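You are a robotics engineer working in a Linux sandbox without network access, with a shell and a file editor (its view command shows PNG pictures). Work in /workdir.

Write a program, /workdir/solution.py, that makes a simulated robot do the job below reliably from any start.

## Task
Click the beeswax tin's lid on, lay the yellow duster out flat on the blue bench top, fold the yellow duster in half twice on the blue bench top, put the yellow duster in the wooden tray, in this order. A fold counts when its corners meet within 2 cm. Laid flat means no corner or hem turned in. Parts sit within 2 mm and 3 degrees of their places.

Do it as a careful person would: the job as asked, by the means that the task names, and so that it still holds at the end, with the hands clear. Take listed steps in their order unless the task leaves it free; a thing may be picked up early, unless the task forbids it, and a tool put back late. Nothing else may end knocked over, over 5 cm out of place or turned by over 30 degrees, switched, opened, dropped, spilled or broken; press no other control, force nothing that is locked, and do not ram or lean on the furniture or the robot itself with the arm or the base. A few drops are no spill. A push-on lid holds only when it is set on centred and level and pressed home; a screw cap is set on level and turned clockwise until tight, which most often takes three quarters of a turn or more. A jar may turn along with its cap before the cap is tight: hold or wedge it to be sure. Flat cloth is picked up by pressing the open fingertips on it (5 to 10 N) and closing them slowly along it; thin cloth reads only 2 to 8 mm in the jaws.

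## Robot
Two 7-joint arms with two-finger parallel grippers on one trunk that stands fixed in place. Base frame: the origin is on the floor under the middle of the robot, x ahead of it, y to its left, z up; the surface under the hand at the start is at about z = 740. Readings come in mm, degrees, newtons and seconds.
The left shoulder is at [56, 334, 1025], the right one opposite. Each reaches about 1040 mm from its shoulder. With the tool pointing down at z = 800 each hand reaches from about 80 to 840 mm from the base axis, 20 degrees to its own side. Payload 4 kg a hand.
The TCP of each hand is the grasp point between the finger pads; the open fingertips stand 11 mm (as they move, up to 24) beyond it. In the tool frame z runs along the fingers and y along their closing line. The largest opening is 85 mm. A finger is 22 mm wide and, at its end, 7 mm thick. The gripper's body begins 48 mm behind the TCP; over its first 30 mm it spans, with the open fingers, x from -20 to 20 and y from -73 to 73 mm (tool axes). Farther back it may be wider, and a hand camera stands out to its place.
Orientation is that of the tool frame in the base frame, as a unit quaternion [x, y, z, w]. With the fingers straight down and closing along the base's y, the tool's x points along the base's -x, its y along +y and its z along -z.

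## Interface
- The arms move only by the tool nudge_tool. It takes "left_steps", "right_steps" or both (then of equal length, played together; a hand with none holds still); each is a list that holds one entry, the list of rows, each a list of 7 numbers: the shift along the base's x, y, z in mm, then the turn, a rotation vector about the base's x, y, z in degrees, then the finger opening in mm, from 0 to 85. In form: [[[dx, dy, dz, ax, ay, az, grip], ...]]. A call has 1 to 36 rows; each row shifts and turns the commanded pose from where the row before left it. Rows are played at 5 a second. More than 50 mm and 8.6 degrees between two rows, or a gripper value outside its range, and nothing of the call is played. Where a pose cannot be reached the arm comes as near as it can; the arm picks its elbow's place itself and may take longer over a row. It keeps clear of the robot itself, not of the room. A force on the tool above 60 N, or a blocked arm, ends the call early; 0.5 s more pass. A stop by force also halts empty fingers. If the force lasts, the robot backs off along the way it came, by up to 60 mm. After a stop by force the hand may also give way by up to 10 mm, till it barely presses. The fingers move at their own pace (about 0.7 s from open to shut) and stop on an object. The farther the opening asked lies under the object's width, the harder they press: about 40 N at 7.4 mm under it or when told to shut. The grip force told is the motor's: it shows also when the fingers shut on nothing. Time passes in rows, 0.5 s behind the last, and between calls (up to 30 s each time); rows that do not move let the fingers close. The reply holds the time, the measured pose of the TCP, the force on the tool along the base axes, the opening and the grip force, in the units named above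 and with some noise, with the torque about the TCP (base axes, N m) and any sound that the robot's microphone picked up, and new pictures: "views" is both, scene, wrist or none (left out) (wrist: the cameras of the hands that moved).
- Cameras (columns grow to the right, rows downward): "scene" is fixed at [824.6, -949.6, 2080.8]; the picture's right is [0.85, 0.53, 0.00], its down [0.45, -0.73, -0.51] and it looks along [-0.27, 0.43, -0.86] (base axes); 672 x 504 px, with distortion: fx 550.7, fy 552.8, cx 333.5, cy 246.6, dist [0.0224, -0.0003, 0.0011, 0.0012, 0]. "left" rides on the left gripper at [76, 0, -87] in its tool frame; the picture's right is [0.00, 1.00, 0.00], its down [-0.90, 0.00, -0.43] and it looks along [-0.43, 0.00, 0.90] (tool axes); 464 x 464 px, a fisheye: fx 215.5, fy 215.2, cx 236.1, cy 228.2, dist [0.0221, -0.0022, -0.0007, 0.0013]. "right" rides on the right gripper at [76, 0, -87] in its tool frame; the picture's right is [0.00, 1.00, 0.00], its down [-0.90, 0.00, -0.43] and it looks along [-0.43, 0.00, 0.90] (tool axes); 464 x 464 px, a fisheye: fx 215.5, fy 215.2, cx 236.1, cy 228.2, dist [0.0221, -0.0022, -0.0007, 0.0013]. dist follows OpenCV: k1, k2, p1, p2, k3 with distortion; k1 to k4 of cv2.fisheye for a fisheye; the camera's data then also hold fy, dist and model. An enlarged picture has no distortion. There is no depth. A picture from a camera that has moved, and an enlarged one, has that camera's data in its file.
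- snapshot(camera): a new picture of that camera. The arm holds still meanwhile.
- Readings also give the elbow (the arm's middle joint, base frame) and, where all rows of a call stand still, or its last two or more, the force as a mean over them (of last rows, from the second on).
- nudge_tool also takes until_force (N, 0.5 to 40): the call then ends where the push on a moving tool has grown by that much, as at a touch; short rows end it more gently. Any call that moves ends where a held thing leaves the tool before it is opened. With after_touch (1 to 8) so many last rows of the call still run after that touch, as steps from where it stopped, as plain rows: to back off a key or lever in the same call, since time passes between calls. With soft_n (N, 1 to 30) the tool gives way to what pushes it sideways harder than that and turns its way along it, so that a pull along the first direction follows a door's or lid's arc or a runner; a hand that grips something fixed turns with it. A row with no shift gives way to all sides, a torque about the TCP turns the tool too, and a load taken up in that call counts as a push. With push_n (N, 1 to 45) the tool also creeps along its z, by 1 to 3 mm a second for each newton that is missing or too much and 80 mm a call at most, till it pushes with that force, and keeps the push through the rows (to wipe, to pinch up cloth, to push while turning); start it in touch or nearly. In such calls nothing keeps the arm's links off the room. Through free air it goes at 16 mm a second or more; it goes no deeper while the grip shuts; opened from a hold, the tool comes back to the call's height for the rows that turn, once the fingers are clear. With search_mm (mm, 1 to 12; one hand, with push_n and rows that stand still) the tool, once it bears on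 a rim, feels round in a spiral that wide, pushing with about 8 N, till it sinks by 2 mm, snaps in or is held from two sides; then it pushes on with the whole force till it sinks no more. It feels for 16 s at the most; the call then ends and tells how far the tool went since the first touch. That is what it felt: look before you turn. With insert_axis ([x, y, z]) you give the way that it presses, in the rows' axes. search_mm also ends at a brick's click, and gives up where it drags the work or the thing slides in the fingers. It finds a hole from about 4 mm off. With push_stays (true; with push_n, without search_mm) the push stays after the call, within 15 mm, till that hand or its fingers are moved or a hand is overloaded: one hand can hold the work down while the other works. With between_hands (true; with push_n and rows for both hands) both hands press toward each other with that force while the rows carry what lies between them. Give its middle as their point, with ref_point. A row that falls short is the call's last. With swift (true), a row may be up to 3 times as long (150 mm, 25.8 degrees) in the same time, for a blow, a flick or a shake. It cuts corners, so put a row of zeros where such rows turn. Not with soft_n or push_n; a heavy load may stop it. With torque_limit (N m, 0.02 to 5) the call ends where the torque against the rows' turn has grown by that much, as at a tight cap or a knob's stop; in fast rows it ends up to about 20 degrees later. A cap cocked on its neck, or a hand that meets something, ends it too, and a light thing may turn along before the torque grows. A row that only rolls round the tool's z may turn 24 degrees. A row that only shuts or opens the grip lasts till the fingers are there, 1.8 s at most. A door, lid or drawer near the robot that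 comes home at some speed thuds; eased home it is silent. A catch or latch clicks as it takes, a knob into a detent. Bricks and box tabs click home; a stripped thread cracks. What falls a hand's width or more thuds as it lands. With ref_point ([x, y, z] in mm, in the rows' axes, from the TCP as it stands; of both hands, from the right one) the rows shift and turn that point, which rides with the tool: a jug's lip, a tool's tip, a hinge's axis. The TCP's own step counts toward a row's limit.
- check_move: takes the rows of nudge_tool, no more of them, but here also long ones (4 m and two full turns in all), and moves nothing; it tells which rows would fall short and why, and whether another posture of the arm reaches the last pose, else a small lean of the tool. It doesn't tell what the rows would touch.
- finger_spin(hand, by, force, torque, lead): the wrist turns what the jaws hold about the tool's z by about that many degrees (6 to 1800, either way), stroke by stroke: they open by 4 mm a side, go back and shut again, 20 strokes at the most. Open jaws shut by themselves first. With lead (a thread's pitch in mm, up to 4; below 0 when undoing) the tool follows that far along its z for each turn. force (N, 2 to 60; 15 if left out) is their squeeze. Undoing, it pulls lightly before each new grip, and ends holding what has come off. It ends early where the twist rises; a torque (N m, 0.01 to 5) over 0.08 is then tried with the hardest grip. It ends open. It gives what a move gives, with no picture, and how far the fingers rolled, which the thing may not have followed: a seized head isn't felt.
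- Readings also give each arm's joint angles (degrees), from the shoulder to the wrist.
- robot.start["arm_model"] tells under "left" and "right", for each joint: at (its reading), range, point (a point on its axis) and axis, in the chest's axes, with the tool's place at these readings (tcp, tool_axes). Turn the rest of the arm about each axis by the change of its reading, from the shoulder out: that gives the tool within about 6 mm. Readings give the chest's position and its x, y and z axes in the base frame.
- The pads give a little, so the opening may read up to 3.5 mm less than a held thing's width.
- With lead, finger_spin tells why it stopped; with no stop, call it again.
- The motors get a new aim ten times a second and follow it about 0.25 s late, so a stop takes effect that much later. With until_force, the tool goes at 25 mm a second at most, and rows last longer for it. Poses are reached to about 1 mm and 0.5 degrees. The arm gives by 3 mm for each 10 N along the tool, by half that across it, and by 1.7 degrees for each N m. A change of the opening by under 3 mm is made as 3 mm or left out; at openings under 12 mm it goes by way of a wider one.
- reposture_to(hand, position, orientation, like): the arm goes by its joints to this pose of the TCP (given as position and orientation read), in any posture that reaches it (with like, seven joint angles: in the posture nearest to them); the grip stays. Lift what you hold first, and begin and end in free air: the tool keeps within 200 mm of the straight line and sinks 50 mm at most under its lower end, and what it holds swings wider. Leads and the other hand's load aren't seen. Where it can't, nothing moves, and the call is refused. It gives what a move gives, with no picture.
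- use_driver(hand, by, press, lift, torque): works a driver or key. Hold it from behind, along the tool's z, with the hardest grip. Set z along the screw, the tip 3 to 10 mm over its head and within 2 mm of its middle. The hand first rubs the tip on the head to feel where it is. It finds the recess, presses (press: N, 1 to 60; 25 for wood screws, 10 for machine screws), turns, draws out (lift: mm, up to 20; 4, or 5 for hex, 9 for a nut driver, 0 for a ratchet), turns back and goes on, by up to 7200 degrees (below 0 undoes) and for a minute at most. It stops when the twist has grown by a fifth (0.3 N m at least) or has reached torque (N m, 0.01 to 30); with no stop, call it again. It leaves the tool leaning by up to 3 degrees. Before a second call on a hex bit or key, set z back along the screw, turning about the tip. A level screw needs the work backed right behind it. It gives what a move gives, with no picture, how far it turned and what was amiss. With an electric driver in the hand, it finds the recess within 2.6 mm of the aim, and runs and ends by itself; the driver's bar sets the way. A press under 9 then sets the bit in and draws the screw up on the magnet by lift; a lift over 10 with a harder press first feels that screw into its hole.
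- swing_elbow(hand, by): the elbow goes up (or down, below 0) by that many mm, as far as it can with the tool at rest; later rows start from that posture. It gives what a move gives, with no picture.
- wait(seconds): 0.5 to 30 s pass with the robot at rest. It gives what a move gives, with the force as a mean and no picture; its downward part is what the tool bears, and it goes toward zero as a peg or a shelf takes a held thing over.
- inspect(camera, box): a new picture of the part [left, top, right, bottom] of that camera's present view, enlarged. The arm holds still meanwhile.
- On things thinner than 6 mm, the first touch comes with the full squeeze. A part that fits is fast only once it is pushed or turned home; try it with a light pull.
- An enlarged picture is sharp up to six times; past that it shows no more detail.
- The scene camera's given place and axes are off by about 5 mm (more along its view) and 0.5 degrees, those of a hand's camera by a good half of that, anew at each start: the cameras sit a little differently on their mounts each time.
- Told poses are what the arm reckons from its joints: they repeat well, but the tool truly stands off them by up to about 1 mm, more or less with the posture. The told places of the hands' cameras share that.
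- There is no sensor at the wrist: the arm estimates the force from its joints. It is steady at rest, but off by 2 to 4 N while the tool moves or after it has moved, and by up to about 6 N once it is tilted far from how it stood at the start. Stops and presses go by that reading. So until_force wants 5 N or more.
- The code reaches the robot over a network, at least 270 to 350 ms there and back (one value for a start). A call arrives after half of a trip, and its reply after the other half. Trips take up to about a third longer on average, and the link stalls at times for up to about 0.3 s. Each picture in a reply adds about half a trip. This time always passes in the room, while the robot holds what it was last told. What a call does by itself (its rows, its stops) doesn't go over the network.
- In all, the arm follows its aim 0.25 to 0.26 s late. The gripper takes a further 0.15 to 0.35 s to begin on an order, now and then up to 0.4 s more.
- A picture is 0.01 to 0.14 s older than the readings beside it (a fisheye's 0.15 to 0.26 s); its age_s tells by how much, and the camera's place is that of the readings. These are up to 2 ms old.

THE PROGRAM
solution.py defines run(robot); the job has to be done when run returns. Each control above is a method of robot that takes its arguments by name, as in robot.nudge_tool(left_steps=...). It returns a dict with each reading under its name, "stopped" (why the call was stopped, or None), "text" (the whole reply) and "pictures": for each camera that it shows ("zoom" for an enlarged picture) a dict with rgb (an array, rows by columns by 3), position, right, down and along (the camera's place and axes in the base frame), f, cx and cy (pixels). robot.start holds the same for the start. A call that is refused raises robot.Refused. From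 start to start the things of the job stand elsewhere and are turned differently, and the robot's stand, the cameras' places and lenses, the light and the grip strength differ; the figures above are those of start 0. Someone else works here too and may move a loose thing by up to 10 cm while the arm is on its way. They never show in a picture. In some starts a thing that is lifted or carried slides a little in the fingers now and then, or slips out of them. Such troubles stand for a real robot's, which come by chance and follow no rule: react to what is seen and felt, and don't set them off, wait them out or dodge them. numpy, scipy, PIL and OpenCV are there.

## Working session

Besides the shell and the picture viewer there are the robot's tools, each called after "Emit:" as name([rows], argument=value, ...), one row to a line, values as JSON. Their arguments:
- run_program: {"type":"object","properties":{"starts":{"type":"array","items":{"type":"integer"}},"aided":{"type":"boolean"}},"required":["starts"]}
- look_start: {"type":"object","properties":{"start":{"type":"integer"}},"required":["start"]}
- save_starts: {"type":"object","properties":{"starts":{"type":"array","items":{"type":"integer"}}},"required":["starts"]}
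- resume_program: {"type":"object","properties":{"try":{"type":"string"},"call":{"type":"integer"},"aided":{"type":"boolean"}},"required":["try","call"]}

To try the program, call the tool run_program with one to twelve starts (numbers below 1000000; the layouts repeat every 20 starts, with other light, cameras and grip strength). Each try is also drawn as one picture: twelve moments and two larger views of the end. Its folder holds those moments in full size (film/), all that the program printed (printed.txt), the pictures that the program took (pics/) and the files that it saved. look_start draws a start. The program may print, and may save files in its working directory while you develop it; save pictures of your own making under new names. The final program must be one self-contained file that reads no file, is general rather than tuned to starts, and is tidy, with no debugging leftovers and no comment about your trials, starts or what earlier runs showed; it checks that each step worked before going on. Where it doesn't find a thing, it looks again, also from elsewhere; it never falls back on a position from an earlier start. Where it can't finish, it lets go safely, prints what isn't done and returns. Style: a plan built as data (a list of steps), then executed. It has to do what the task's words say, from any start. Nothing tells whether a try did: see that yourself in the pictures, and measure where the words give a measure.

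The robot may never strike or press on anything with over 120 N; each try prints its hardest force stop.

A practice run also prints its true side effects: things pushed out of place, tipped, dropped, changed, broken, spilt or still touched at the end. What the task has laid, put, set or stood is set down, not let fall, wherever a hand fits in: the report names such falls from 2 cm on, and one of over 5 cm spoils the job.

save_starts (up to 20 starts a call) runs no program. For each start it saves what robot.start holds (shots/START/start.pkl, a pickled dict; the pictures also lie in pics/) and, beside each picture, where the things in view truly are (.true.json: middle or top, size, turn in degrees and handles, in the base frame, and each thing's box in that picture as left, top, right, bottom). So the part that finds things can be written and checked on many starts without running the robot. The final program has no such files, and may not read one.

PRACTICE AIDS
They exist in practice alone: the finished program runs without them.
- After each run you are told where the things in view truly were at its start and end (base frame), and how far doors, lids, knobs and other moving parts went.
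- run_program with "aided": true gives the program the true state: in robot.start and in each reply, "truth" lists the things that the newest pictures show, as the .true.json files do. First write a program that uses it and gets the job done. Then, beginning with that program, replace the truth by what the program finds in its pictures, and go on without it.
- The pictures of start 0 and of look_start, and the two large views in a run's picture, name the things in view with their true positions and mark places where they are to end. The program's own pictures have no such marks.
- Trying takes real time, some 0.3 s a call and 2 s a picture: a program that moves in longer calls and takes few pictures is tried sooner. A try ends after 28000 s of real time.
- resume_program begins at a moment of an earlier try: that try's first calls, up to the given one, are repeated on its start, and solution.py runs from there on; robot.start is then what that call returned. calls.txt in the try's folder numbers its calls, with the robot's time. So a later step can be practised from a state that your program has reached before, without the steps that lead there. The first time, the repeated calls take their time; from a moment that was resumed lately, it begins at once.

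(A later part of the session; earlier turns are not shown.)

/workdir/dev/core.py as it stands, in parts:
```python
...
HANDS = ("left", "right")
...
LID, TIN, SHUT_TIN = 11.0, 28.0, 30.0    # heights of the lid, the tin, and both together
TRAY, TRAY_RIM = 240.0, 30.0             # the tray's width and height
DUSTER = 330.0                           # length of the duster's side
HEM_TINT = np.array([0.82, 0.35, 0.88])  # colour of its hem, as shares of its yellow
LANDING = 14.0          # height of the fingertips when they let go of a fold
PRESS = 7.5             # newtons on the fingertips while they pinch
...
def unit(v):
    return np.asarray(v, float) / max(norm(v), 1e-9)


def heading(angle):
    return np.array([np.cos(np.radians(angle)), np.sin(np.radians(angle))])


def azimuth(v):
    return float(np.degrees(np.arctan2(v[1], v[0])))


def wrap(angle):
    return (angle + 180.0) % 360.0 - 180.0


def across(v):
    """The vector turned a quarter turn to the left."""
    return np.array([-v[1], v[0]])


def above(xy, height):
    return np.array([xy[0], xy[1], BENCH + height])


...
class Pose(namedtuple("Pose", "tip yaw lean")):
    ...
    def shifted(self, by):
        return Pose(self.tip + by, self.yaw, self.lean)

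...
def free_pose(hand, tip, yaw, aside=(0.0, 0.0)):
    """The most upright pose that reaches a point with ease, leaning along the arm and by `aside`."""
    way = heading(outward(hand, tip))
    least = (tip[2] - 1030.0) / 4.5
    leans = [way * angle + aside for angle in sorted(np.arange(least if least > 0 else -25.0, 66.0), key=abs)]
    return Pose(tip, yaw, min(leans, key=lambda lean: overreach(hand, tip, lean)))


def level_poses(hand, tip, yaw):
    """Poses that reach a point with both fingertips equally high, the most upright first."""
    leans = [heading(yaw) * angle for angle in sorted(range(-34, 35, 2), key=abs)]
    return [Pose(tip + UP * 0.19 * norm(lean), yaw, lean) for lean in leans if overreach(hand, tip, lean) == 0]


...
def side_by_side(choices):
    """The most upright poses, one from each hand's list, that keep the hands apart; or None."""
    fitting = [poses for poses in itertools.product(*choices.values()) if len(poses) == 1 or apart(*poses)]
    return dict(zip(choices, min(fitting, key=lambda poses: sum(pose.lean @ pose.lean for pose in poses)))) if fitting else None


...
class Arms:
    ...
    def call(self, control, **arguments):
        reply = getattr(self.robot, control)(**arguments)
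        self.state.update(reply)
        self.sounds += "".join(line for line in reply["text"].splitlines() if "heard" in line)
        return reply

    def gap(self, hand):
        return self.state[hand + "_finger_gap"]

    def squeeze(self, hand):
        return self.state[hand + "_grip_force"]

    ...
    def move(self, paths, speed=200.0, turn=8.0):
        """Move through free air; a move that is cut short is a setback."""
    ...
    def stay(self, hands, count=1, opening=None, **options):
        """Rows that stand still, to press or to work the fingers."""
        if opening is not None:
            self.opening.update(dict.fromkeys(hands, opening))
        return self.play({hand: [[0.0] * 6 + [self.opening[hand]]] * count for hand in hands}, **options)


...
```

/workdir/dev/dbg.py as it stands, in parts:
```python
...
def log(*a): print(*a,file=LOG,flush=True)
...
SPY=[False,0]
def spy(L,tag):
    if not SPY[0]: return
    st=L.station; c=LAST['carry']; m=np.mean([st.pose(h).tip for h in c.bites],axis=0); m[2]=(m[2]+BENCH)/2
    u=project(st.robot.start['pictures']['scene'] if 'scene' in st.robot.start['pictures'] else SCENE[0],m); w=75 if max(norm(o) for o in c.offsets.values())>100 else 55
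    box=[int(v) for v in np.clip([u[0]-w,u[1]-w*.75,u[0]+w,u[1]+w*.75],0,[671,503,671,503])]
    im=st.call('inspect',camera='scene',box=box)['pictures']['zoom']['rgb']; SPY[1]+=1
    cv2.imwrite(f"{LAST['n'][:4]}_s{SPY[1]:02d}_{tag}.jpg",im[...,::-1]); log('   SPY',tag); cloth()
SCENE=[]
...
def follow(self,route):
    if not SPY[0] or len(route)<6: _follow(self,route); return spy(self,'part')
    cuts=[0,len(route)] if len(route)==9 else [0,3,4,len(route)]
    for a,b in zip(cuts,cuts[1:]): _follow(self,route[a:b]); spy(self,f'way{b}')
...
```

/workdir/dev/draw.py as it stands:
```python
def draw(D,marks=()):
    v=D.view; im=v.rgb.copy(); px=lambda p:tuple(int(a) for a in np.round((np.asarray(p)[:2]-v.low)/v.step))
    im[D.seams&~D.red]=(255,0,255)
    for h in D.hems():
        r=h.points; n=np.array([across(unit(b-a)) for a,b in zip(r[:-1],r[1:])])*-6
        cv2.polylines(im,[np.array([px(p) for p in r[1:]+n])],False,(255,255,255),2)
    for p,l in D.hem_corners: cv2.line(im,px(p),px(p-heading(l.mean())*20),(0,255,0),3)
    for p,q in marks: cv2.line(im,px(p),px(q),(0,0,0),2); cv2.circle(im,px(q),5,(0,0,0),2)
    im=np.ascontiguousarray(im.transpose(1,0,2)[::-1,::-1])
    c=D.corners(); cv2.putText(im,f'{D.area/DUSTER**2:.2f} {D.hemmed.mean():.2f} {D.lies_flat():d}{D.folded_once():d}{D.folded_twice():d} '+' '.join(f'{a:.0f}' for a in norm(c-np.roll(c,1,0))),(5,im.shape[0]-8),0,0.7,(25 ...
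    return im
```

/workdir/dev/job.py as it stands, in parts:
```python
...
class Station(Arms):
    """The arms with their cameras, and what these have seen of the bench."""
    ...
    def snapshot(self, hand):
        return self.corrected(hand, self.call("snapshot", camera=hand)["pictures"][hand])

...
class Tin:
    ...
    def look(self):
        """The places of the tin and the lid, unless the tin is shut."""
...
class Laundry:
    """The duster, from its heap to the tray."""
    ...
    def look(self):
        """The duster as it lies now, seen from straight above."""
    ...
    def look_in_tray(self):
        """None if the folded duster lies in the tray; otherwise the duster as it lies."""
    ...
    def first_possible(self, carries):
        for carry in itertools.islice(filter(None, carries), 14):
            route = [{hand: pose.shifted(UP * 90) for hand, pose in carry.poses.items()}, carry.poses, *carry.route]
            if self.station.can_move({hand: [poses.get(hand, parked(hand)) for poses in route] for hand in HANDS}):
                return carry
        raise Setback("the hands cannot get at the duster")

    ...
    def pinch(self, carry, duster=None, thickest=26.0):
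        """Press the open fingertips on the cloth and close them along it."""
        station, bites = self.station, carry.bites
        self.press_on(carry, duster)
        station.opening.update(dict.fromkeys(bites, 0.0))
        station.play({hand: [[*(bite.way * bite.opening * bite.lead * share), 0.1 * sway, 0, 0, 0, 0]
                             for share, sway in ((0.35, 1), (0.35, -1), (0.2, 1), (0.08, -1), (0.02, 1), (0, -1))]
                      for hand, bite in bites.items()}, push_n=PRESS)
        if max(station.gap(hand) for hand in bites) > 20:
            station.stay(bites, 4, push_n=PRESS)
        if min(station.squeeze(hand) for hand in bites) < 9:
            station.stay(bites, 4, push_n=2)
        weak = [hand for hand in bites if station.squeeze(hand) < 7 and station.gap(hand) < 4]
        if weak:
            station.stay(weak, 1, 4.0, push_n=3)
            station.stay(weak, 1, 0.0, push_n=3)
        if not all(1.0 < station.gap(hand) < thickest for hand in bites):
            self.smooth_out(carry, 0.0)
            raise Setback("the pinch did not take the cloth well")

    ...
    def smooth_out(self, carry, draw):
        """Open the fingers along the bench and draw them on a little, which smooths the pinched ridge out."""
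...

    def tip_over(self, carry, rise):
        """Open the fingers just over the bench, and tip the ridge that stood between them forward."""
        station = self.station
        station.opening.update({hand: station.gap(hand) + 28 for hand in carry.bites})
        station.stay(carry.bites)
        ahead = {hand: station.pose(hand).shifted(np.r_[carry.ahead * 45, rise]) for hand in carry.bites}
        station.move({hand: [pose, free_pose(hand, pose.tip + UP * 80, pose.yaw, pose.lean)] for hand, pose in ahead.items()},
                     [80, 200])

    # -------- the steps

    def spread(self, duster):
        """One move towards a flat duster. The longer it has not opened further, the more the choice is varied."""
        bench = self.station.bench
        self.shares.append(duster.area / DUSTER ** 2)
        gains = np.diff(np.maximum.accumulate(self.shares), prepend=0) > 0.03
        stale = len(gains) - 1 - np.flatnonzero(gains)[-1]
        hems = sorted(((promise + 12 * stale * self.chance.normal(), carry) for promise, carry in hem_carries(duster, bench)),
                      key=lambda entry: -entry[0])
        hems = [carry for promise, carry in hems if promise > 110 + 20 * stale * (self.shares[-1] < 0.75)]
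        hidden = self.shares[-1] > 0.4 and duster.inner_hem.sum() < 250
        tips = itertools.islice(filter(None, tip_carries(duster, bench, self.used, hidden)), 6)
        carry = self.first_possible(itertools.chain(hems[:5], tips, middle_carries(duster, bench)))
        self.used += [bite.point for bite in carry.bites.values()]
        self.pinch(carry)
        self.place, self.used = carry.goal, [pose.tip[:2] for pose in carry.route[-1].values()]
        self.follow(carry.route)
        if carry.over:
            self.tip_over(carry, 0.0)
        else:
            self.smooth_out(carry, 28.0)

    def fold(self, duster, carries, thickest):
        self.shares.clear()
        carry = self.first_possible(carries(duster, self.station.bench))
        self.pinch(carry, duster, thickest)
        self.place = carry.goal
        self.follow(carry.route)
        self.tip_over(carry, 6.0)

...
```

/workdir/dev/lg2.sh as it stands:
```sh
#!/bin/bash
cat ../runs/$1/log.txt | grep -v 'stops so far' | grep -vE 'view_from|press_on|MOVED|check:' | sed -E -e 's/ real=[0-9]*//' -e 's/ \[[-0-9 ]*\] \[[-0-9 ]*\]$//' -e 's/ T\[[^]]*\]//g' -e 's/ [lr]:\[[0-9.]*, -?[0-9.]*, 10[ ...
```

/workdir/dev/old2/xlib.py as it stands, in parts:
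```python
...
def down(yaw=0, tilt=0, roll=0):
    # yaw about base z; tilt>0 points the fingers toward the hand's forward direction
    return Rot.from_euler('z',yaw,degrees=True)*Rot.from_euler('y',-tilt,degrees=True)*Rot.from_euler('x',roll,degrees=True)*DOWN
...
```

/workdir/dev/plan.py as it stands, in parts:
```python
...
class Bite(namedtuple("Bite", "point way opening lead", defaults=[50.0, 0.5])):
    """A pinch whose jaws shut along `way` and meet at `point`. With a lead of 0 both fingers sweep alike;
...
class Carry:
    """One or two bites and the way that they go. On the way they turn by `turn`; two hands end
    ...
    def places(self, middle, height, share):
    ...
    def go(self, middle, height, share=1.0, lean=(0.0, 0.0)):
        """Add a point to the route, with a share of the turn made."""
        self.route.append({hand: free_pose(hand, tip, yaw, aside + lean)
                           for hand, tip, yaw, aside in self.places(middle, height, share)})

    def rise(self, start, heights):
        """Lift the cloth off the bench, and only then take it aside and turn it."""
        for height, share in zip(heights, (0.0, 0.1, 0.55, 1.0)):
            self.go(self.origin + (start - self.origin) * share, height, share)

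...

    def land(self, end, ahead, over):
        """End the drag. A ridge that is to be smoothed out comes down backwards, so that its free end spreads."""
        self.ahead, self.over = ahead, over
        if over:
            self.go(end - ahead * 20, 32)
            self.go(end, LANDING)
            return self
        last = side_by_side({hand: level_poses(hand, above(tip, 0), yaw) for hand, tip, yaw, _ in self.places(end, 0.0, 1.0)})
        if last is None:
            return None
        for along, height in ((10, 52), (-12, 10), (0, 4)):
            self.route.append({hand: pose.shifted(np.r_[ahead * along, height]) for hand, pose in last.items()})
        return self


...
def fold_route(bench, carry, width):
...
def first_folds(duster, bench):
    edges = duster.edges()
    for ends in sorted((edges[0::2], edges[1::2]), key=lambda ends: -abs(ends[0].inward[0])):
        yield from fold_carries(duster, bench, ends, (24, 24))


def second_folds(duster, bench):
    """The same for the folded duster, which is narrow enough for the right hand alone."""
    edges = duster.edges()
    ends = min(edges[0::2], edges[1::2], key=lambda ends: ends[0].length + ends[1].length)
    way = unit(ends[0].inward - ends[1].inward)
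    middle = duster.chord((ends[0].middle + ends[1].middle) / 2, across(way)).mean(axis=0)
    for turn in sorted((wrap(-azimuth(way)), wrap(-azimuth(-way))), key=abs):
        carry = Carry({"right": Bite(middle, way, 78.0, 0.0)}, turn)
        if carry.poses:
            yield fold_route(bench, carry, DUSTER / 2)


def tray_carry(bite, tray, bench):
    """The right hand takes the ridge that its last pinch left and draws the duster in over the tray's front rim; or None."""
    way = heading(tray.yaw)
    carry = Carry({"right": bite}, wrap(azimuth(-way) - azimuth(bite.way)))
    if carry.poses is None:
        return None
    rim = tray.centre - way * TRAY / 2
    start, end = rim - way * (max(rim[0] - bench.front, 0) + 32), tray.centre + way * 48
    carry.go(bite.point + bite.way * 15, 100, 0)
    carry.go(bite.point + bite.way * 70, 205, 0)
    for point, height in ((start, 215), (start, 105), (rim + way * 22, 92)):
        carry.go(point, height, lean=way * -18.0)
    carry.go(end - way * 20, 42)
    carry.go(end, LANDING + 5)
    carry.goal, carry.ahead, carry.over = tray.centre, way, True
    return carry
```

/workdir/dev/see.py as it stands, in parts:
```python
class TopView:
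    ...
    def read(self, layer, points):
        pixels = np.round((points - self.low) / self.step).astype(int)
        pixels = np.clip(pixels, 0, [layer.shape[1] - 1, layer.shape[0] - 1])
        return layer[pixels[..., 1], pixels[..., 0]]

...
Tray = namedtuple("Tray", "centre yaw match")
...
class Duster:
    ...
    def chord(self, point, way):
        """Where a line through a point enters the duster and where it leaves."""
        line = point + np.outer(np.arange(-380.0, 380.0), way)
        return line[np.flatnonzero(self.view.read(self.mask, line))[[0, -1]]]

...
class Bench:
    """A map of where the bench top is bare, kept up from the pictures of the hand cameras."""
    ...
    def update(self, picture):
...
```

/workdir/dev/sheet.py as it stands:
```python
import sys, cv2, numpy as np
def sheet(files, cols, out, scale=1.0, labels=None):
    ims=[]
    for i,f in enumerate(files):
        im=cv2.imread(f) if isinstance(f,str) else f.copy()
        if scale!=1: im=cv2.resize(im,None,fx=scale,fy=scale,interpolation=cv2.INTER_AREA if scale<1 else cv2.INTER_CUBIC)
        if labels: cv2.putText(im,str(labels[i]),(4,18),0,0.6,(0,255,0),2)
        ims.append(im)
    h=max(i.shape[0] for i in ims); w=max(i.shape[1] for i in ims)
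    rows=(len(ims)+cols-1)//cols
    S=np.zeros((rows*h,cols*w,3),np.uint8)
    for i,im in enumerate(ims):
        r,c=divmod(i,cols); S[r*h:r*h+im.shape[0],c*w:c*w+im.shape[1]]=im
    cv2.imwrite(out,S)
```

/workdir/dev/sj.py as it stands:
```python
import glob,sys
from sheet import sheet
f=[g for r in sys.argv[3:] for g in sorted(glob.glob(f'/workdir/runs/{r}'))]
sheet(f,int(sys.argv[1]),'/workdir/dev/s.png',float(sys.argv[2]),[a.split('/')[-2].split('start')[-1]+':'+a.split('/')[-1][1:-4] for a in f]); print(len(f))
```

View /workdir/dev/s.png

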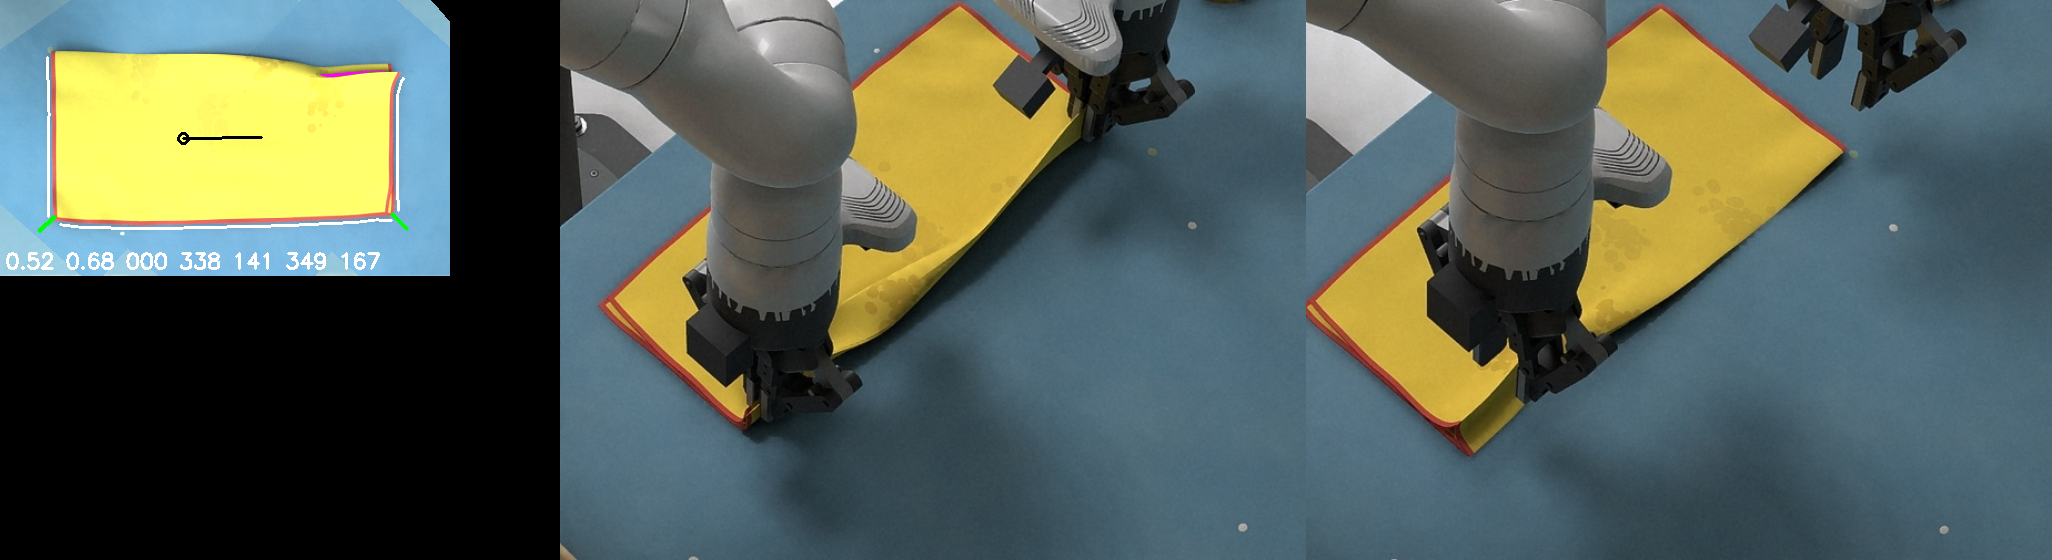

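```bash
cd /workdir/dev; cp plan.py old2/plan_034.py; cp job.py old2/job_034.py; python3 - <<'E'
import re
s=open('plan.py').read()
s=s.replace('''    def land(self, end, ahead, over):
        """End the drag. A ridge that is to be smoothed out comes down backwards, so that its free end spreads."""
        self.ahead, self.over = ahead, over
        if over:
            self.go(end - ahead * 20, 32)
            self.go(end, LANDING)
            return self
        last = side_by_side({hand: level_poses(hand, above(tip, 0), yaw) for hand, tip, yaw, _ in self.places(end, 0.0, 1.0)})
''','''    def land(self, end, ahead, over, floor=0.0):
        """End the drag. A ridge that is to be smoothed out comes down backwards, so that its free end spreads."""
        self.ahead, self.over = ahead, over
        if over:
            self.go(end - ahead * 20, 32, lean=ahead * -30.0)
            self.go(end, LANDING, lean=ahead * -35.0)
            return self
        last = side_by_side({hand: level_poses(hand, above(tip, floor), yaw) for hand, tip, yaw, _ in self.places(end, 0.0, 1.0)})
''')
a=s.index('def second_folds'); 
s=s[:a]+'''def second_folds(duster, bench):
    """The same for the folded duster, which is narrow enough for the right hand alone.
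    It holds near the open side, where the layers could slide, and turns that side towards the tray."""
    edges = duster.edges()
    ends, sides = sorted((edges[0::2], edges[1::2]), key=lambda pair: pair[0].length + pair[1].length)
    way = unit(ends[0].inward - ends[1].inward)
    inward = across(way) * np.sign(across(way) @ max(sides, key=lambda edge: edge.hemmed).inward)
    point = duster.chord((ends[0].middle + ends[1].middle) / 2, inward)[0] + inward * 52
    for turn in (wrap(90 - azimuth(inward)), wrap(-90 - azimuth(inward))):
        carry = Carry({"right": Bite(point, way, 78.0, 0.0)}, turn)
        if carry.poses:
            yield fold_route(bench, carry, DUSTER / 2 + 60)


def tray_carries(duster, tray, depth=77):
    """The right hand takes all four hems of one edge, so that they cannot shift, and draws the duster in over the tray's rim."""
    ahead = heading(tray.yaw - 90)
    rim, end = tray.centre - ahead * TRAY / 2, tray.centre + ahead * (87 - depth)
    for edge in sorted(duster.edges(), key=lambda edge: edge.inward @ ahead):
        carry = Carry({"right": Bite(edge.middle + edge.inward * depth, edge.inward)}, wrap(azimuth(-ahead) - azimuth(edge.inward)))
        if edge.hemmed > 0.6 and carry.poses:
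            carry.rise(rim - ahead * 80, (40, 100, 115, 115))
            carry.go(rim + ahead * 25, 95)
            carry.go(end - ahead * 20, 70)
            carry.goal = tray.centre
            yield carry.land(end, ahead, False, TRAY_FLOOR)
'''
open('plan.py','w').write(s)
s=open('core.py').read()
s=s.replace('''TRAY, TRAY_RIM = 240.0, 30.0             # the tray's width and height
''','''TRAY, TRAY_RIM, TRAY_FLOOR = 240.0, 30.0, 5.0  # the tray's width and heights
''').replace('LANDING = 14.0 ','LANDING = 16.0 ')
open('core.py','w').write(s)
s=open('job.py').read()
a=s.index('    def tip_over'); b=s.index('    # -------- the steps')
s=s[:a]+'''    def tip_over(self, carry):
        """Open the leaning fingers and draw them off forward, so that the ridge between them lies down."""
        station = self.station
        station.opening.update({hand: station.gap(hand) + 20 for hand in carry.bites})
        station.stay(carry.bites)
        now = {hand: station.pose(hand) for hand in carry.bites}
        station.move({hand: [pose.shifted(np.r_[carry.ahead * 34, 10]), free_pose(hand, pose.tip + np.r_[carry.ahead * 40, 80], pose.yaw)]
                      for hand, pose in now.items()}, [80, 200])

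'''+s[b:]
s=s.replace('self.tip_over(carry, 0.0)','self.tip_over(carry)').replace('self.tip_over(carry, 6.0)','self.tip_over(carry)')
open('job.py','w').write(s)
E
cat > xp2.py <<'E'
def run(robot):
    st=Station(robot); L=Laundry(st)
    SCENE.append(st.call('snapshot',camera='scene')['pictures']['scene'])
    st.bench=Bench([st.snapshot(h) for h in HANDS]); st.bench.tin=np.array([493.,283.]); log('front',st.bench.front)
    st.camera_error={'left':np.array([1.7,-.6,0])}
    L.place=np.array([545.,0]); D=L.look()
    SPY[0]=True
    c=L.first_possible(first_folds(D,st.bench)); L.pinch(c,D); L.follow(c.route); L.tip_over(c); spy(L,'end')
    L.place=c.goal; D=L.look()
    c=L.first_possible(second_folds(D,st.bench)); L.pinch(c,D); L.follow(c.route); L.tip_over(c); spy(L,'end')
    L.place=c.goal; D=L.look()
    e=min(D.edges(),key=lambda e:-e.inward[1])
    c=Carry({'right':Bite(e.middle+e.inward*77,e.inward)},wrap(90-azimuth(e.inward)))
    end=c.origin+[0,-90]; c.rise(c.origin+[0,-50],(40,100,115,115)); c.go(end+[0,20],70); c.land(end,heading(-90),False); c.goal=end
    c=L.first_possible([c]); L.pinch(c,D); L.follow(c.route); L.smooth_out(c,4.); spy(L,'end')
    L.place=c.goal; D=L.look()
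    tray=Tray(np.array([491.,-460]),-1,1)
    c=L.first_possible(tray_carries(D,tray,44)); L.pinch(c,D); L.follow(c.route); L.smooth_out(c,4.); spy(L,'end')
    L.tray=tray; L.look_in_tray()
E
sed -i 's/cuts=\[0,len(route)\] if len(route)==9 else \[0,3,4,len(route)\]/cuts=[0,4,len(route)]/' dbg.py
./mk.sh core.py see.py plan.py job.py draw.py dbg.py xp2.py; python3 -m pyflakes ../solution.py 2>/dev/null | head; python3 -c "import ast;ast.parse(open('../solution.py').read())"
```

```text
(no output)
```

Emit:
resume_program(try="020_start7", call=101, aided=true)

```text
start 7: the program ran to its end; ended at 353 s after 97 calls; force stops 0; side effects: none; picture: runs/035_start7/film.png
truly, at the start (base frame, mm): beeswax tin middle [493.0, 283.0, 754.0], turned -9.0 degrees; beeswax lid middle [410.0, 443.0, 745.0], turned 58.0 degrees; yellow duster middle [425.0, -65.0, 759.0], its own corners [[462.0, -10.0, 741.0], [544.0, -85.0, 741.0], [397.0, -27.0, 789.0], [397.0, 20.0, 741.0]], 22% lying open; blue bench top top [628.0, -10.0, 740.0], turned -90.0 degrees; duster tray top [491.0, -460.0, 745.0], turned -91.0 degrees; pink t-shirt middle [798.0, 425.0, 776.0], its own corners (two of the hem, then the upper outer ends) [[728.0, 423.0, 746.0], [789.0, 424.0, 746.0], [828.0, 329.0, 745.0], [741.0, 506.0, 749.0]], the middle of its top edge [883.0, 427.0, 747.0], 19% lying open; wash basket middle [793.0, 420.0, 777.0], turned -90.0 degrees
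truly, at the end (base frame, mm): beeswax tin middle [493.0, 283.0, 754.0], turned -9.0 degrees; beeswax lid middle [410.0, 443.0, 745.0], turned 58.0 degrees; yellow duster middle [499.0, -450.0, 755.0], its own corners [[412.0, -388.0, 746.0], [416.0, -373.0, 750.0], [439.0, -555.0, 746.0], [416.0, -556.0, 746.0]], 32% lying open; blue bench top top [628.0, -10.0, 740.0], turned -90.0 degrees; duster tray top [491.0, -460.0, 745.0], turned -91.0 degrees; wooden tray middle [491.0, -460.0, 755.0], turned -91.0 degrees
```

```bash
cd /workdir/dev; ./lg2.sh 035_start7 200; cat ../runs/035_start7/printed.txt; python3 sj.py 4 0.6 "035_start7/x*.jpg"
```

```text
front 338.0
   SEEN x001_look #9 area 1.07 hemmed 1.00 flaps [] flat 1 once 0 twice 0 [333.2 334.9 338.1 338. ] [ 384.1 -156.8  718.8 -145.2  700.8  192.4  363.2  175.8]
   cloth [[384, -153, 748], [714, -145, 745], [700, 188, 741], [367, 171, 748]] top 749.0 open 1.0 DIST [330, 333, 334, 324, 465, 469]
   CARRY over True turn -3 width 0 left bite [531.6 161.2] az -177 yaw -87 lean [ 0. -0.] -> [520. 117. 756.] yaw -90; right bite [ 549.5 -132.2] az -177 yaw 93 lean [-0.  0.] -> [ 520. -177.  756.] y
[pinch] t=224.3 #16 l:[532.3, 160.0, 765.8] F[2.9, -3.3, 7.0] g3.9/2.7 r:[549.6, -132.0, 765.3] F[-1.2, 0.8, 7.6] g4.8/4.4
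[pinch] t=226.4 #17 l:[531.6, 160.7, 765.7] F[1.4, -2.8, 2.8] g2.7/21.1 r:[549.8, -132.2, 765.4] F[-1.5, 1.1, 2.8] g4.5/4.6
   SPY pinch
   cloth [[421, -156, 745], [682, -145, 744], [663, 191, 741], [404, 172, 748]] top 774.0 open 0.8 DIST [261, 337, 260, 328, 423, 422]
[follow] t=229.9 #19 l:[417.0, 117.6, 942.1] F[0.3, -1.9, -0.5] g2.7/21.0 r:[417.3, -177.5, 941.4] F[-0.9, 0.8, -2.4] g3.9/3.3
   SPY way4
   cloth [[404, -185, 787], [438, -196, 785], [436, 137, 783], [398, 129, 789]] top 950.0 open 0.1 DIST [36, 333, 39, 314, 324, 327]
[follow] t=234.4 #21 l:[534.5, 116.8, 775.4] F[1.1, -1.5, -0.8] g2.4/21.0 r:[533.3, -177.4, 774.9] F[-0.1, -0.3, 0.0] g3.9/3.5
   SPY way9
   cloth [[390, -191, 743], [388, -197, 741], [388, 137, 741], [392, 134, 750]] top 782.0 open 0.46 DIST [7, 334, 10, 325, 328, 331]
[tip_over] t=236.4 #23 l:[534.3, 116.7, 775.5] F[0.8, -1.2, -0.9] g22.8/0.0 r:[533.2, -177.4, 775.2] F[0.3, -0.8, 0.1] g24.0/0.1
[tip_over] t=239.7 #24 l:[561.8, 117.0, 858.2] F[-1.2, -2.0, 0.1] g22.5/0.0 r:[560.0, -177.2, 859.3] F[-1.2, 0.6, -0.7] g24.0/0.0
   SPY end
   cloth [[390, -191, 743], [388, -197, 741], [388, 137, 741], [392, 134, 750]] top 769.0 open 0.5 DIST [7, 334, 10, 325, 328, 331]
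   SEEN x002_look #31 area 0.52 hemmed 0.67 flaps [] flat 0 once 0 twice 0 [338.  140.7 349.5 167.4] [ 392.2 -198.2  532.4 -209.2  557.4  139.4  390.1  139.8]
   cloth [[390, -191, 743], [388, -197, 741], [388, 137, 741], [392, 134, 750]] top 769.0 open 0.5 DIST [7, 334, 10, 325, 328, 331]
   CARRY over True turn 90 width 0 right bite [439.2 -29.2] az 90 yaw 0 lean [0. 0.] -> [520. -60. 756.] yaw 90;
[pinch] t=262.3 #37 r:[440.8, -27.7, 766.0] F[-0.4, 0.3, 6.8] g4.8/4.5
[pinch] t=264.0 #38 r:[439.7, -28.5, 766.0] F[-0.7, 0.1, 1.8] g4.5/4.2
   SPY pinch
   cloth [[385, -152, 743], [383, -158, 741], [380, 100, 741], [384, 94, 751]] top 792.0 open 0.38 DIST [7, 258, 12, 246, 252, 252]
[follow] t=268.2 #40 r:[417.2, -61.5, 940.4] F[-0.6, 0.1, -1.0] g3.9/3.4
   SPY way4
   cloth [[461, -120, 804], [412, -91, 767], [421, -121, 782], [400, -119, 790]] top 950.0 open 0.1 DIST [68, 35, 23, 63, 46, 38]
[follow] t=272.8 #42 r:[533.1, -60.4, 774.2] F[0.0, -0.6, 0.7] g3.9/3.6
   SPY way9
   cloth [[411, -135, 741], [376, -99, 741], [397, -136, 741], [400, -131, 752]] top 782.0 open 0.24 DIST [50, 43, 12, 16, 14, 41]
[tip_over] t=274.9 #44 r:[533.3, -60.0, 774.6] F[-0.1, -0.7, 0.4] g24.0/0.1
[tip_over] t=276.4 #45 r:[562.2, -60.2, 782.9] F[-0.7, -0.1, -0.4] g24.0/0.1
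     > right hand out of reach, approached as far as the arm can: row 3 (row 3: joint 6 at its end (1 is at the shoulder); short by 5.0 mm and 0.0 degrees)
[tip_over] t=278.7 #46 r:[560.2, -60.1, 859.0] F[-0.8, -0.1, -0.7] g24.0/0.2
   SPY end
   cloth [[411, -135, 741], [376, -99, 741], [396, -136, 741], [400, -131, 752]] top 777.0 open 0.25 DIST [50, 42, 13, 16, 15, 41]
   SEEN x003_look #50 area 0.27 hemmed 0.54 flaps [15] flat 0 once 0 twice 1 [168.8 164.3 159.  158.4] [ 398.6 -135.4  560.8 -110.   529.    45.8  371.2   31.2]
   cloth [[411, -135, 741], [376, -99, 741], [396, -136, 741], [400, -131, 752]] top 777.0 open 0.25 DIST [50, 42, 13, 16, 15, 41]
   CARRY over False turn -9 width 0 right bite [468.3 -48.5] az 99 yaw 9 lean [0. 0.] -> [ 468.3 -138.5  744. ] yaw 0;
[pinch] t=295.2 #56 r:[469.9, -48.1, 767.6] F[-1.0, -1.9, 9.2] g5.7/13.8
   SPY pinch
   cloth [[415, -120, 741], [376, -86, 742], [414, -118, 743], [416, -110, 754]] top 773.0 open 0.23 DIST [52, 50, 14, 16, 3, 48]
[follow] t=298.3 #58 r:[466.0, -98.1, 873.1] F[-1.4, 0.6, -1.6] g5.1/13.5
   SPY way4
   cloth [[395, -130, 741], [369, -90, 742], [428, -149, 797], [421, -156, 825]] top 865.0 open 0.19 DIST [48, 100, 30, 92, 68, 118]
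[follow] t=301.0 #60 r:[469.3, -136.3, 769.8] F[-0.5, 1.4, 6.4] g5.1/13.6
   SPY way8
   cloth [[394, -134, 741], [370, -93, 741], [425, -174, 741], [410, -188, 763]] top 792.0 open 0.24 DIST [48, 98, 30, 60, 51, 105]
[smooth_out] t=303.0 #62 r:[469.3, -136.4, 770.1] F[-0.5, 1.2, 4.3] g5.1/13.4
[smooth_out] t=305.0 #63 r:[468.0, -167.0, 766.7] F[-0.9, 2.0, 2.1] g50.4/0.5
[smooth_out] t=306.5 #64 r:[468.1, -167.6, 845.9] F[-0.4, -0.1, -2.0] g50.1/0.0
   SPY end
   cloth [[392, -141, 741], [369, -99, 742], [421, -180, 741], [406, -201, 741]] top 785.0 open 0.26 DIST [48, 96, 26, 62, 49, 109]
   SEEN x004_look #68 area 0.29 hemmed 0.61 flaps [] flat 0 once 0 twice 0 [228.5 150.6 161.1 118.4] [ 409.3 -201.9  556.1 -168.4  526.3  -10.1  413.6   26.5]
   cloth [[392, -141, 741], [369, -99, 742], [421, -180, 741], [406, -201, 741]] top 785.0 open 0.26 DIST [48, 96, 26, 62, 49, 109]
   CARRY over False turn -15 width 0 right bite [ 472.7 -144.3] az 104 yaw 14 lean [0. 0.] -> [ 490.2 -503.   749. ] yaw -1;
[pinch] t=323.1 #74 r:[474.4, -144.4, 768.7] F[-2.3, -2.6, 14.5] g12.3/11.5
   SPY pinch
   cloth [[392, -140, 741], [369, -99, 743], [420, -176, 741], [424, -208, 741]] top 784.0 open 0.26 DIST [47, 92, 32, 75, 46, 122]
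[follow] t=326.6 #76 r:[492.7, -260.4, 871.6] F[-1.8, 0.1, -1.3] g4.8/12.8
   SPY way4
   cloth [[407, -234, 741], [408, -190, 743], [432, -296, 807], [443, -313, 822]] top 862.0 open 0.22 DIST [44, 126, 25, 119, 94, 150]
[follow] t=330.2 #78 r:[491.4, -502.4, 774.9] F[-1.0, 1.7, 5.7] g5.1/13.2
   SPY way9
   cloth [[411, -381, 746], [416, -366, 750], [449, -550, 746], [434, -551, 746]] top 785.0 open 0.3 DIST [16, 187, 15, 172, 173, 186]
[smooth_out] t=332.2 #80 r:[491.0, -502.7, 775.1] F[-0.3, 0.5, 4.2] g5.1/13.1
[smooth_out] t=334.3 #81 r:[490.2, -531.4, 770.7] F[-0.7, 2.3, 2.5] g50.4/1.3
[smooth_out] t=335.8 #82 r:[489.8, -531.9, 848.9] F[-0.4, -0.8, -1.3] g50.1/0.1
   SPY end
   cloth [[412, -388, 746], [416, -373, 750], [439, -555, 746], [416, -556, 746]] top 793.0 open 0.32 DIST [16, 183, 23, 168, 169, 183]
   SEEN x005_look #97 area 0.40 hemmed 0.28 flaps [21, 13, 11, 11, 11, 10] flat 0 once 0 twice 0 [278.1 124.4 214.8 107.2] [ 410.9 -541.   529.  -580.2  620.  -385.6  552.9 -302. ]
   cloth [[412, -388, 746], [416, -373, 750], [439, -555, 746], [416, -556, 746]] top 793.0 open 0.32 DIST [16, 183, 23, 168, 169, 183]
   IN TRAY False
   cloth [[412, -388, 746], [416, -373, 750], [439, -555, 746], [416, -556, 746]] top 793.0 open 0.32 DIST [16, 183, 23, 168, 169, 183]
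16
```

View /workdir/dev/s.png

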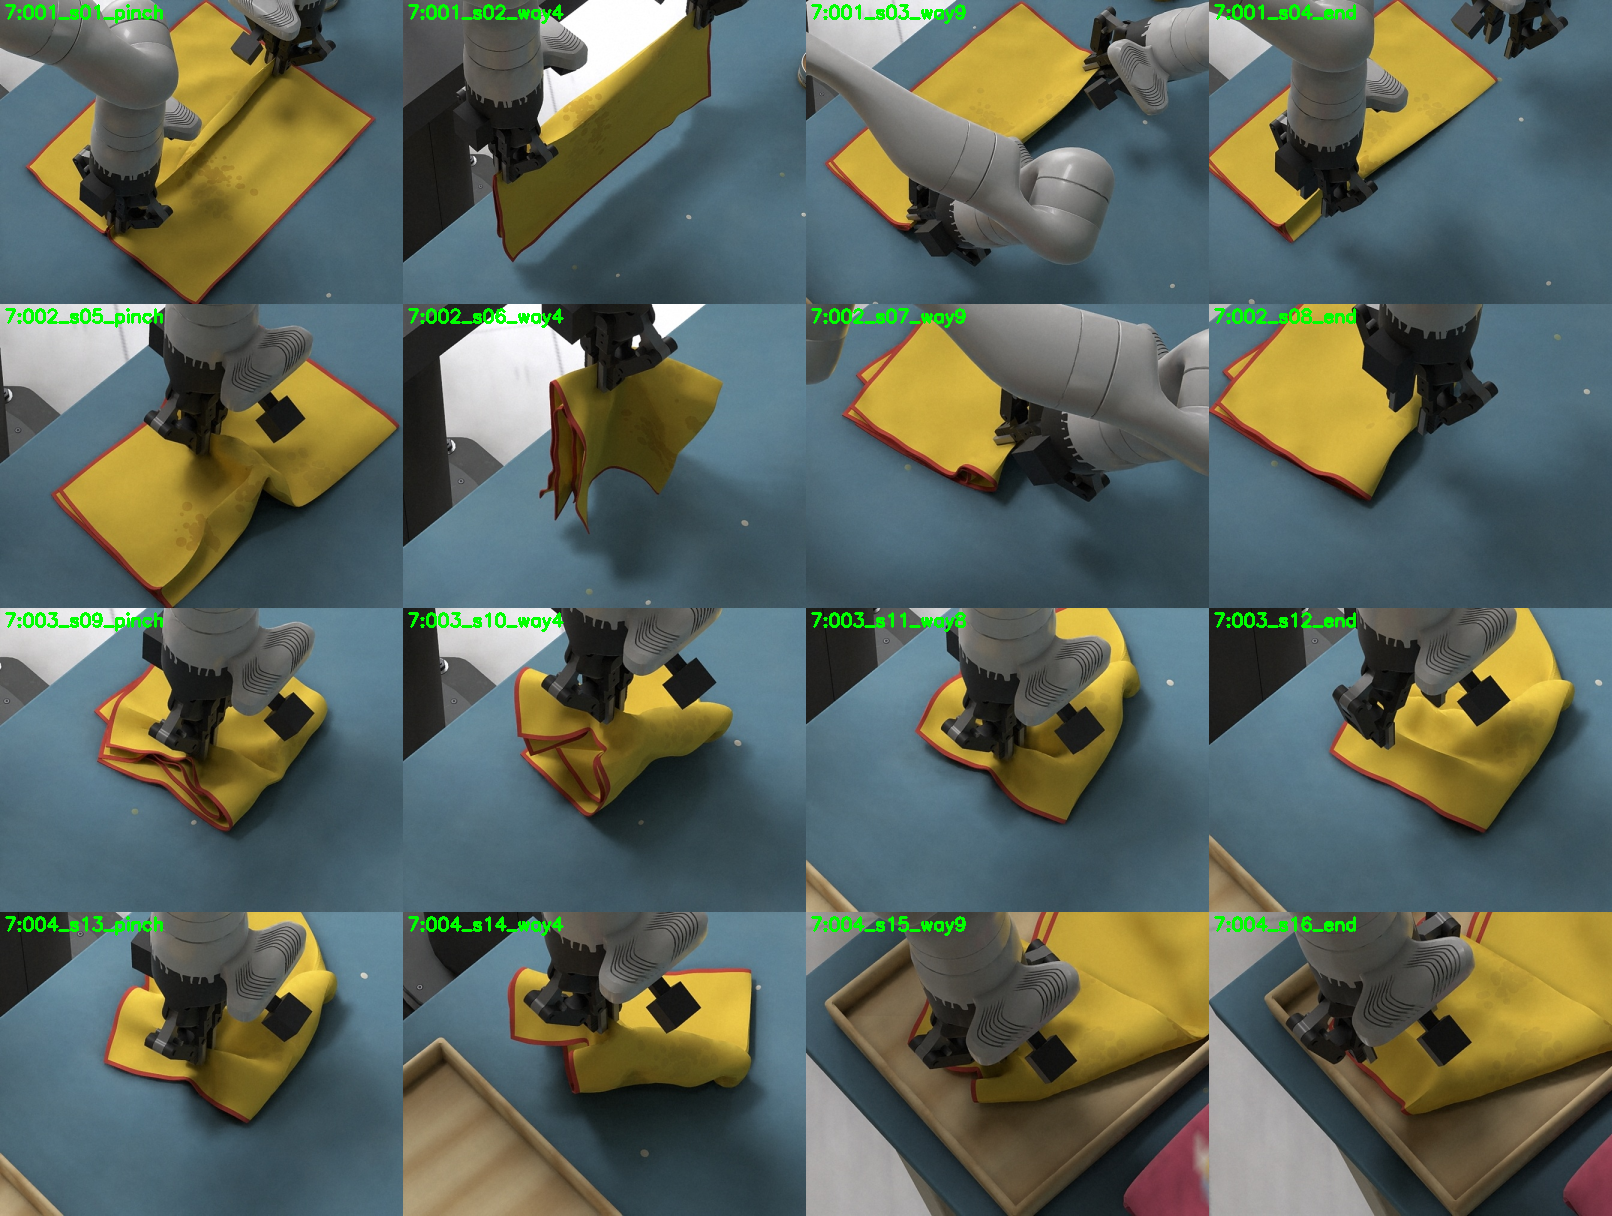

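```bash
cd /workdir/dev
python3 - <<'E'
s=open('job.py').read()
a=s.index("        if min(station.squeeze(hand) for hand in bites) < 9:"); b=s.index("        if not all(1.0 < station.gap")
s=s[:a]+'''        for _ in range(2):
            weak = [hand for hand in bites if station.squeeze(hand) < 15]
            if weak:
                station.opening.update({hand: max(station.gap(hand) + 0.5, 4.0) for hand in weak})
                station.stay(weak, push_n=3)
                station.stay(weak, 1, 0.0, push_n=3)
'''+s[b:]
open('job.py','w').write(s)
s=open('plan.py').read()
s=s.replace('def tray_carries(duster, tray, depth=77):','def tray_carries(duster, tray, depth=105):').replace("Bite(edge.middle + edge.inward * depth, edge.inward)}","Bite(edge.middle + edge.inward * depth, edge.inward, 78.0)}")
open('plan.py','w').write(s)
E
cat > xp2.py <<'E'
def run(robot):
    st=Station(robot); L=Laundry(st)
    SCENE.append(st.call('snapshot',camera='scene')['pictures']['scene'])
    st.bench=Bench([st.snapshot(h) for h in HANDS]); st.bench.tin=np.array([493.,283.]); log('front',st.bench.front)
    st.camera_error={'left':np.array([1.7,-.6,0])}
    L.place=np.array([545.,0]); D=L.look()
    c=L.first_possible(first_folds(D,st.bench)); L.pinch(c,D); L.follow(c.route); L.tip_over(c)
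    SPY[0]=True; spy(L,'end')
    L.place=c.goal; D=L.look()
    c=L.first_possible(second_folds(D,st.bench)); L.pinch(c,D); L.follow(c.route); L.tip_over(c); spy(L,'end')
    L.place=c.goal; D=L.look()
    tray=Tray(np.array([491.,-460]),-1,1)
    c=L.first_possible(tray_carries(D,tray)); L.pinch(c,D); L.follow(c.route); L.smooth_out(c,4.); spy(L,'end')
    L.tray=tray; L.look_in_tray()
E
./mk.sh core.py see.py plan.py job.py draw.py dbg.py xp2.py; python3 -c "import ast;ast.parse(open('../solution.py').read())"
```

```text
(no output)
```

Emit:
resume_program(try="020_start7", call=101, aided=true)

```text
start 7: the program ran to its end; ended at 323 s after 67 calls; force stops 0; side effects: none; picture: runs/036_start7/film.png
truly, at the start (base frame, mm): beeswax tin middle [493.0, 283.0, 754.0], turned -9.0 degrees; beeswax lid middle [410.0, 443.0, 745.0], turned 58.0 degrees; yellow duster middle [425.0, -65.0, 759.0], its own corners [[462.0, -10.0, 741.0], [544.0, -85.0, 741.0], [397.0, -27.0, 789.0], [397.0, 20.0, 741.0]], 22% lying open; blue bench top top [628.0, -10.0, 740.0], turned -90.0 degrees; duster tray top [491.0, -460.0, 745.0], turned -91.0 degrees; pink t-shirt middle [798.0, 425.0, 776.0], its own corners (two of the hem, then the upper outer ends) [[728.0, 423.0, 746.0], [789.0, 424.0, 746.0], [828.0, 329.0, 745.0], [741.0, 506.0, 749.0]], the middle of its top edge [883.0, 427.0, 747.0], 19% lying open; wash basket middle [793.0, 420.0, 777.0], turned -90.0 degrees
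truly, at the end (base frame, mm): beeswax tin middle [493.0, 283.0, 754.0], turned -9.0 degrees; beeswax lid middle [410.0, 443.0, 745.0], turned 58.0 degrees; yellow duster middle [495.0, -446.0, 758.0], its own corners [[440.0, -437.0, 746.0], [419.0, -483.0, 746.0], [425.0, -506.0, 746.0], [436.0, -521.0, 749.0]], 21% lying open; blue bench top top [628.0, -10.0, 740.0], turned -90.0 degrees; duster tray top [491.0, -460.0, 745.0], turned -91.0 degrees; wooden tray middle [491.0, -460.0, 755.0], turned -91.0 degrees; folded pink t-shirt middle [755.0, -435.0, 771.0], turned -89.0 degrees
```

```bash
cd /workdir/dev; ./lg2.sh 036_start7 200; cat ../runs/036_start7/printed.txt; python3 sj.py 4 0.6 "036_start7/x*.jpg"
```

```text
front 338.0
   SEEN x001_look #9 area 1.06 hemmed 1.00 flaps [] flat 1 once 0 twice 0 [332.9 337.6 334.3 338. ] [ 382.6 -155.8  719.9 -143.   701.8  190.8  364.1  176.6]
   cloth [[384, -153, 748], [714, -145, 745], [700, 188, 741], [367, 171, 748]] top 749.0 open 1.0 DIST [330, 333, 334, 324, 465, 469]
   CARRY over True turn -4 width 0 left bite [531.5 159.8] az -176 yaw -86 lean [ 0. -0.] -> [520.  115.5 756. ] yaw -90; right bite [ 549.3 -130.7] az -176 yaw 94 lean [-0.  0.] -> [ 520.  -175.5  75
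[pinch] t=224.3 #16 l:[531.8, 158.9, 765.7] F[1.2, -2.5, 6.8] g3.3/4.6 r:[550.5, -130.4, 765.3] F[-2.2, 1.2, 8.1] g3.6/20.5
[pinch] t=225.8 #17 l:[531.6, 159.1, 765.8] F[0.6, -1.8, 5.0] g4.5/0.0 r:[550.5, -130.4, 765.3] F[-2.2, 1.1, 8.1] g3.6/20.8
[pinch] t=227.3 #18 l:[531.4, 159.2, 765.8] F[0.6, -1.2, 3.1] g2.7/21.0 r:[550.5, -130.4, 765.3] F[-2.3, 1.2, 8.2] g3.6/21.2
[follow] t=233.2 #19 l:[532.7, 116.5, 772.4] F[-0.4, -1.2, -0.3] g2.4/21.4 r:[532.8, -176.3, 770.4] F[-0.8, -0.6, -0.6] g3.6/20.5
[tip_over] t=234.7 #20 l:[532.5, 116.6, 772.6] F[0.1, -0.9, 0.2] g22.8/0.0 r:[532.7, -176.6, 770.4] F[-0.5, -0.6, -0.8] g23.7/0.1
[tip_over] t=237.3 #21 l:[558.9, 116.3, 857.4] F[1.9, -2.2, -0.6] g22.5/0.0 r:[559.5, -175.7, 854.8] F[-0.7, 0.8, -1.1] g23.7/0.0
   SPY end
   cloth [[389, -190, 743], [386, -196, 741], [386, 138, 741], [390, 134, 750]] top 769.0 open 0.49 DIST [7, 334, 11, 324, 328, 330]
   SEEN x002_look #28 area 0.52 hemmed 0.68 flaps [] flat 0 once 1 twice 0 [334.8 144.  347.3 169.7] [ 389.2 -196.8  532.8 -207.6  554.9  139.   385.2  137.9]
   cloth [[389, -190, 743], [386, -196, 741], [386, 138, 741], [390, 134, 750]] top 769.0 open 0.49 DIST [7, 334, 11, 324, 328, 330]
   CARRY over True turn 90 width 0 right bite [435.6 -28.5] az 90 yaw 0 lean [0. 0.] -> [520. -60. 756.] yaw 90;
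[pinch] t=260.1 #34 r:[438.4, -26.9, 765.8] F[0.4, -0.4, 7.4] g5.7/4.2
[pinch] t=261.8 #35 r:[437.8, -27.3, 766.1] F[1.6, 0.2, 5.8] g6.0/3.1
[pinch] t=267.6 #36 r:[437.7, -27.5, 766.2] F[0.7, 0.6, 2.4] g5.7/2.6
[pinch] t=268.8 #37 r:[437.7, -27.5, 766.2] F[0.6, 0.6, 2.4] g5.7/2.5
[pinch] t=274.6 #38 r:[437.7, -27.5, 766.2] F[0.5, 0.5, 2.4] g5.7/2.5
   SPY pinch
   cloth [[378, -149, 743], [375, -155, 741], [377, 99, 741], [381, 92, 751]] top 776.0 open 0.38 DIST [7, 254, 13, 241, 248, 247]
[follow] t=278.9 #40 r:[416.5, -60.2, 940.9] F[-0.3, 0.6, -0.6] g3.3/21.0
   SPY way4
   cloth [[456, -98, 797], [422, -117, 760], [412, -106, 778], [384, -111, 791]] top 948.0 open 0.09 DIST [54, 23, 31, 73, 49, 49]
[follow] t=283.6 #42 r:[533.4, -60.1, 774.1] F[1.0, -0.9, -1.2] g3.3/21.2
   SPY way9
   cloth [[405, -126, 741], [372, -131, 742], [393, -127, 745], [400, -124, 754]] top 781.0 open 0.26 DIST [33, 22, 12, 14, 13, 31]
[tip_over] t=285.6 #44 r:[533.4, -59.9, 774.5] F[1.2, -1.0, -1.0] g23.1/0.1
[tip_over] t=288.6 #45 r:[559.4, -60.6, 858.6] F[-0.3, 0.4, -1.4] g23.1/0.0
   SPY end
   cloth [[404, -126, 741], [371, -131, 742], [393, -127, 745], [400, -124, 754]] top 759.0 open 0.28 DIST [33, 23, 12, 14, 12, 32]
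   SEEN x003_look #49 area 0.29 hemmed 0.57 flaps [29] flat 0 once 0 twice 0 [169.1 191.1 165.8 146.6] [ 374.1 -131.4  563.8 -108.4  526.8   53.2  381.1   37.6]
   cloth [[404, -126, 741], [371, -131, 742], [393, -127, 745], [400, -124, 754]] top 759.0 open 0.28 DIST [33, 23, 12, 14, 12, 32]
   CARRY over False turn -7 width 0 right bite [458.5 -20.1] az 96 yaw 6 lean [0. 0.] -> [ 491.3 -442.   749. ] yaw -1;
[pinch] t=305.2 #55 r:[461.7, -20.3, 766.8] F[-0.5, -3.4, 15.2] g32.1/4.7
[pinch] t=306.9 #56 r:[461.4, -17.5, 767.9] F[0.2, 1.2, 7.9] g8.4/20.1
   SPY pinch
   cloth [[408, -72, 741], [376, -77, 745], [399, -68, 745], [411, -67, 748]] top 778.0 open 0.19 DIST [33, 25, 12, 9, 11, 37]
[follow] t=310.4 #58 r:[491.3, -262.2, 872.5] F[0.0, -0.5, -0.9] g7.5/19.1
   SPY way4
   cloth [[432, -266, 788], [406, -287, 794], [425, -283, 808], [438, -302, 822]] top 879.0 open 0.11 DIST [34, 24, 27, 50, 27, 45]
[follow] t=313.6 #60 r:[493.2, -440.9, 775.7] F[-1.5, 3.5, 8.3] g7.5/18.3
   SPY way9
   cloth [[441, -436, 746], [421, -481, 747], [445, -498, 747], [454, -495, 758]] top 788.0 open 0.17 DIST [49, 29, 15, 62, 62, 37]
[smooth_out] t=315.6 #62 r:[492.9, -442.0, 776.2] F[-0.7, 2.4, 5.2] g7.5/19.1
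[smooth_out] t=317.6 #63 r:[491.3, -485.3, 769.0] F[-0.6, 1.2, -0.4] g78.3/0.8
[smooth_out] t=319.8 #64 r:[490.4, -484.6, 847.8] F[-0.4, -0.6, -0.4] g78.0/0.1
   SPY end
   cloth [[440, -437, 746], [419, -483, 746], [425, -506, 746], [436, -521, 749]] top 785.0 open 0.21 DIST [51, 24, 19, 84, 71, 42]
   IN TRAY True
   cloth [[440, -437, 746], [419, -483, 746], [425, -506, 746], [436, -521, 749]] top 785.0 open 0.21 DIST [51, 24, 19, 84, 71, 42]
9
```

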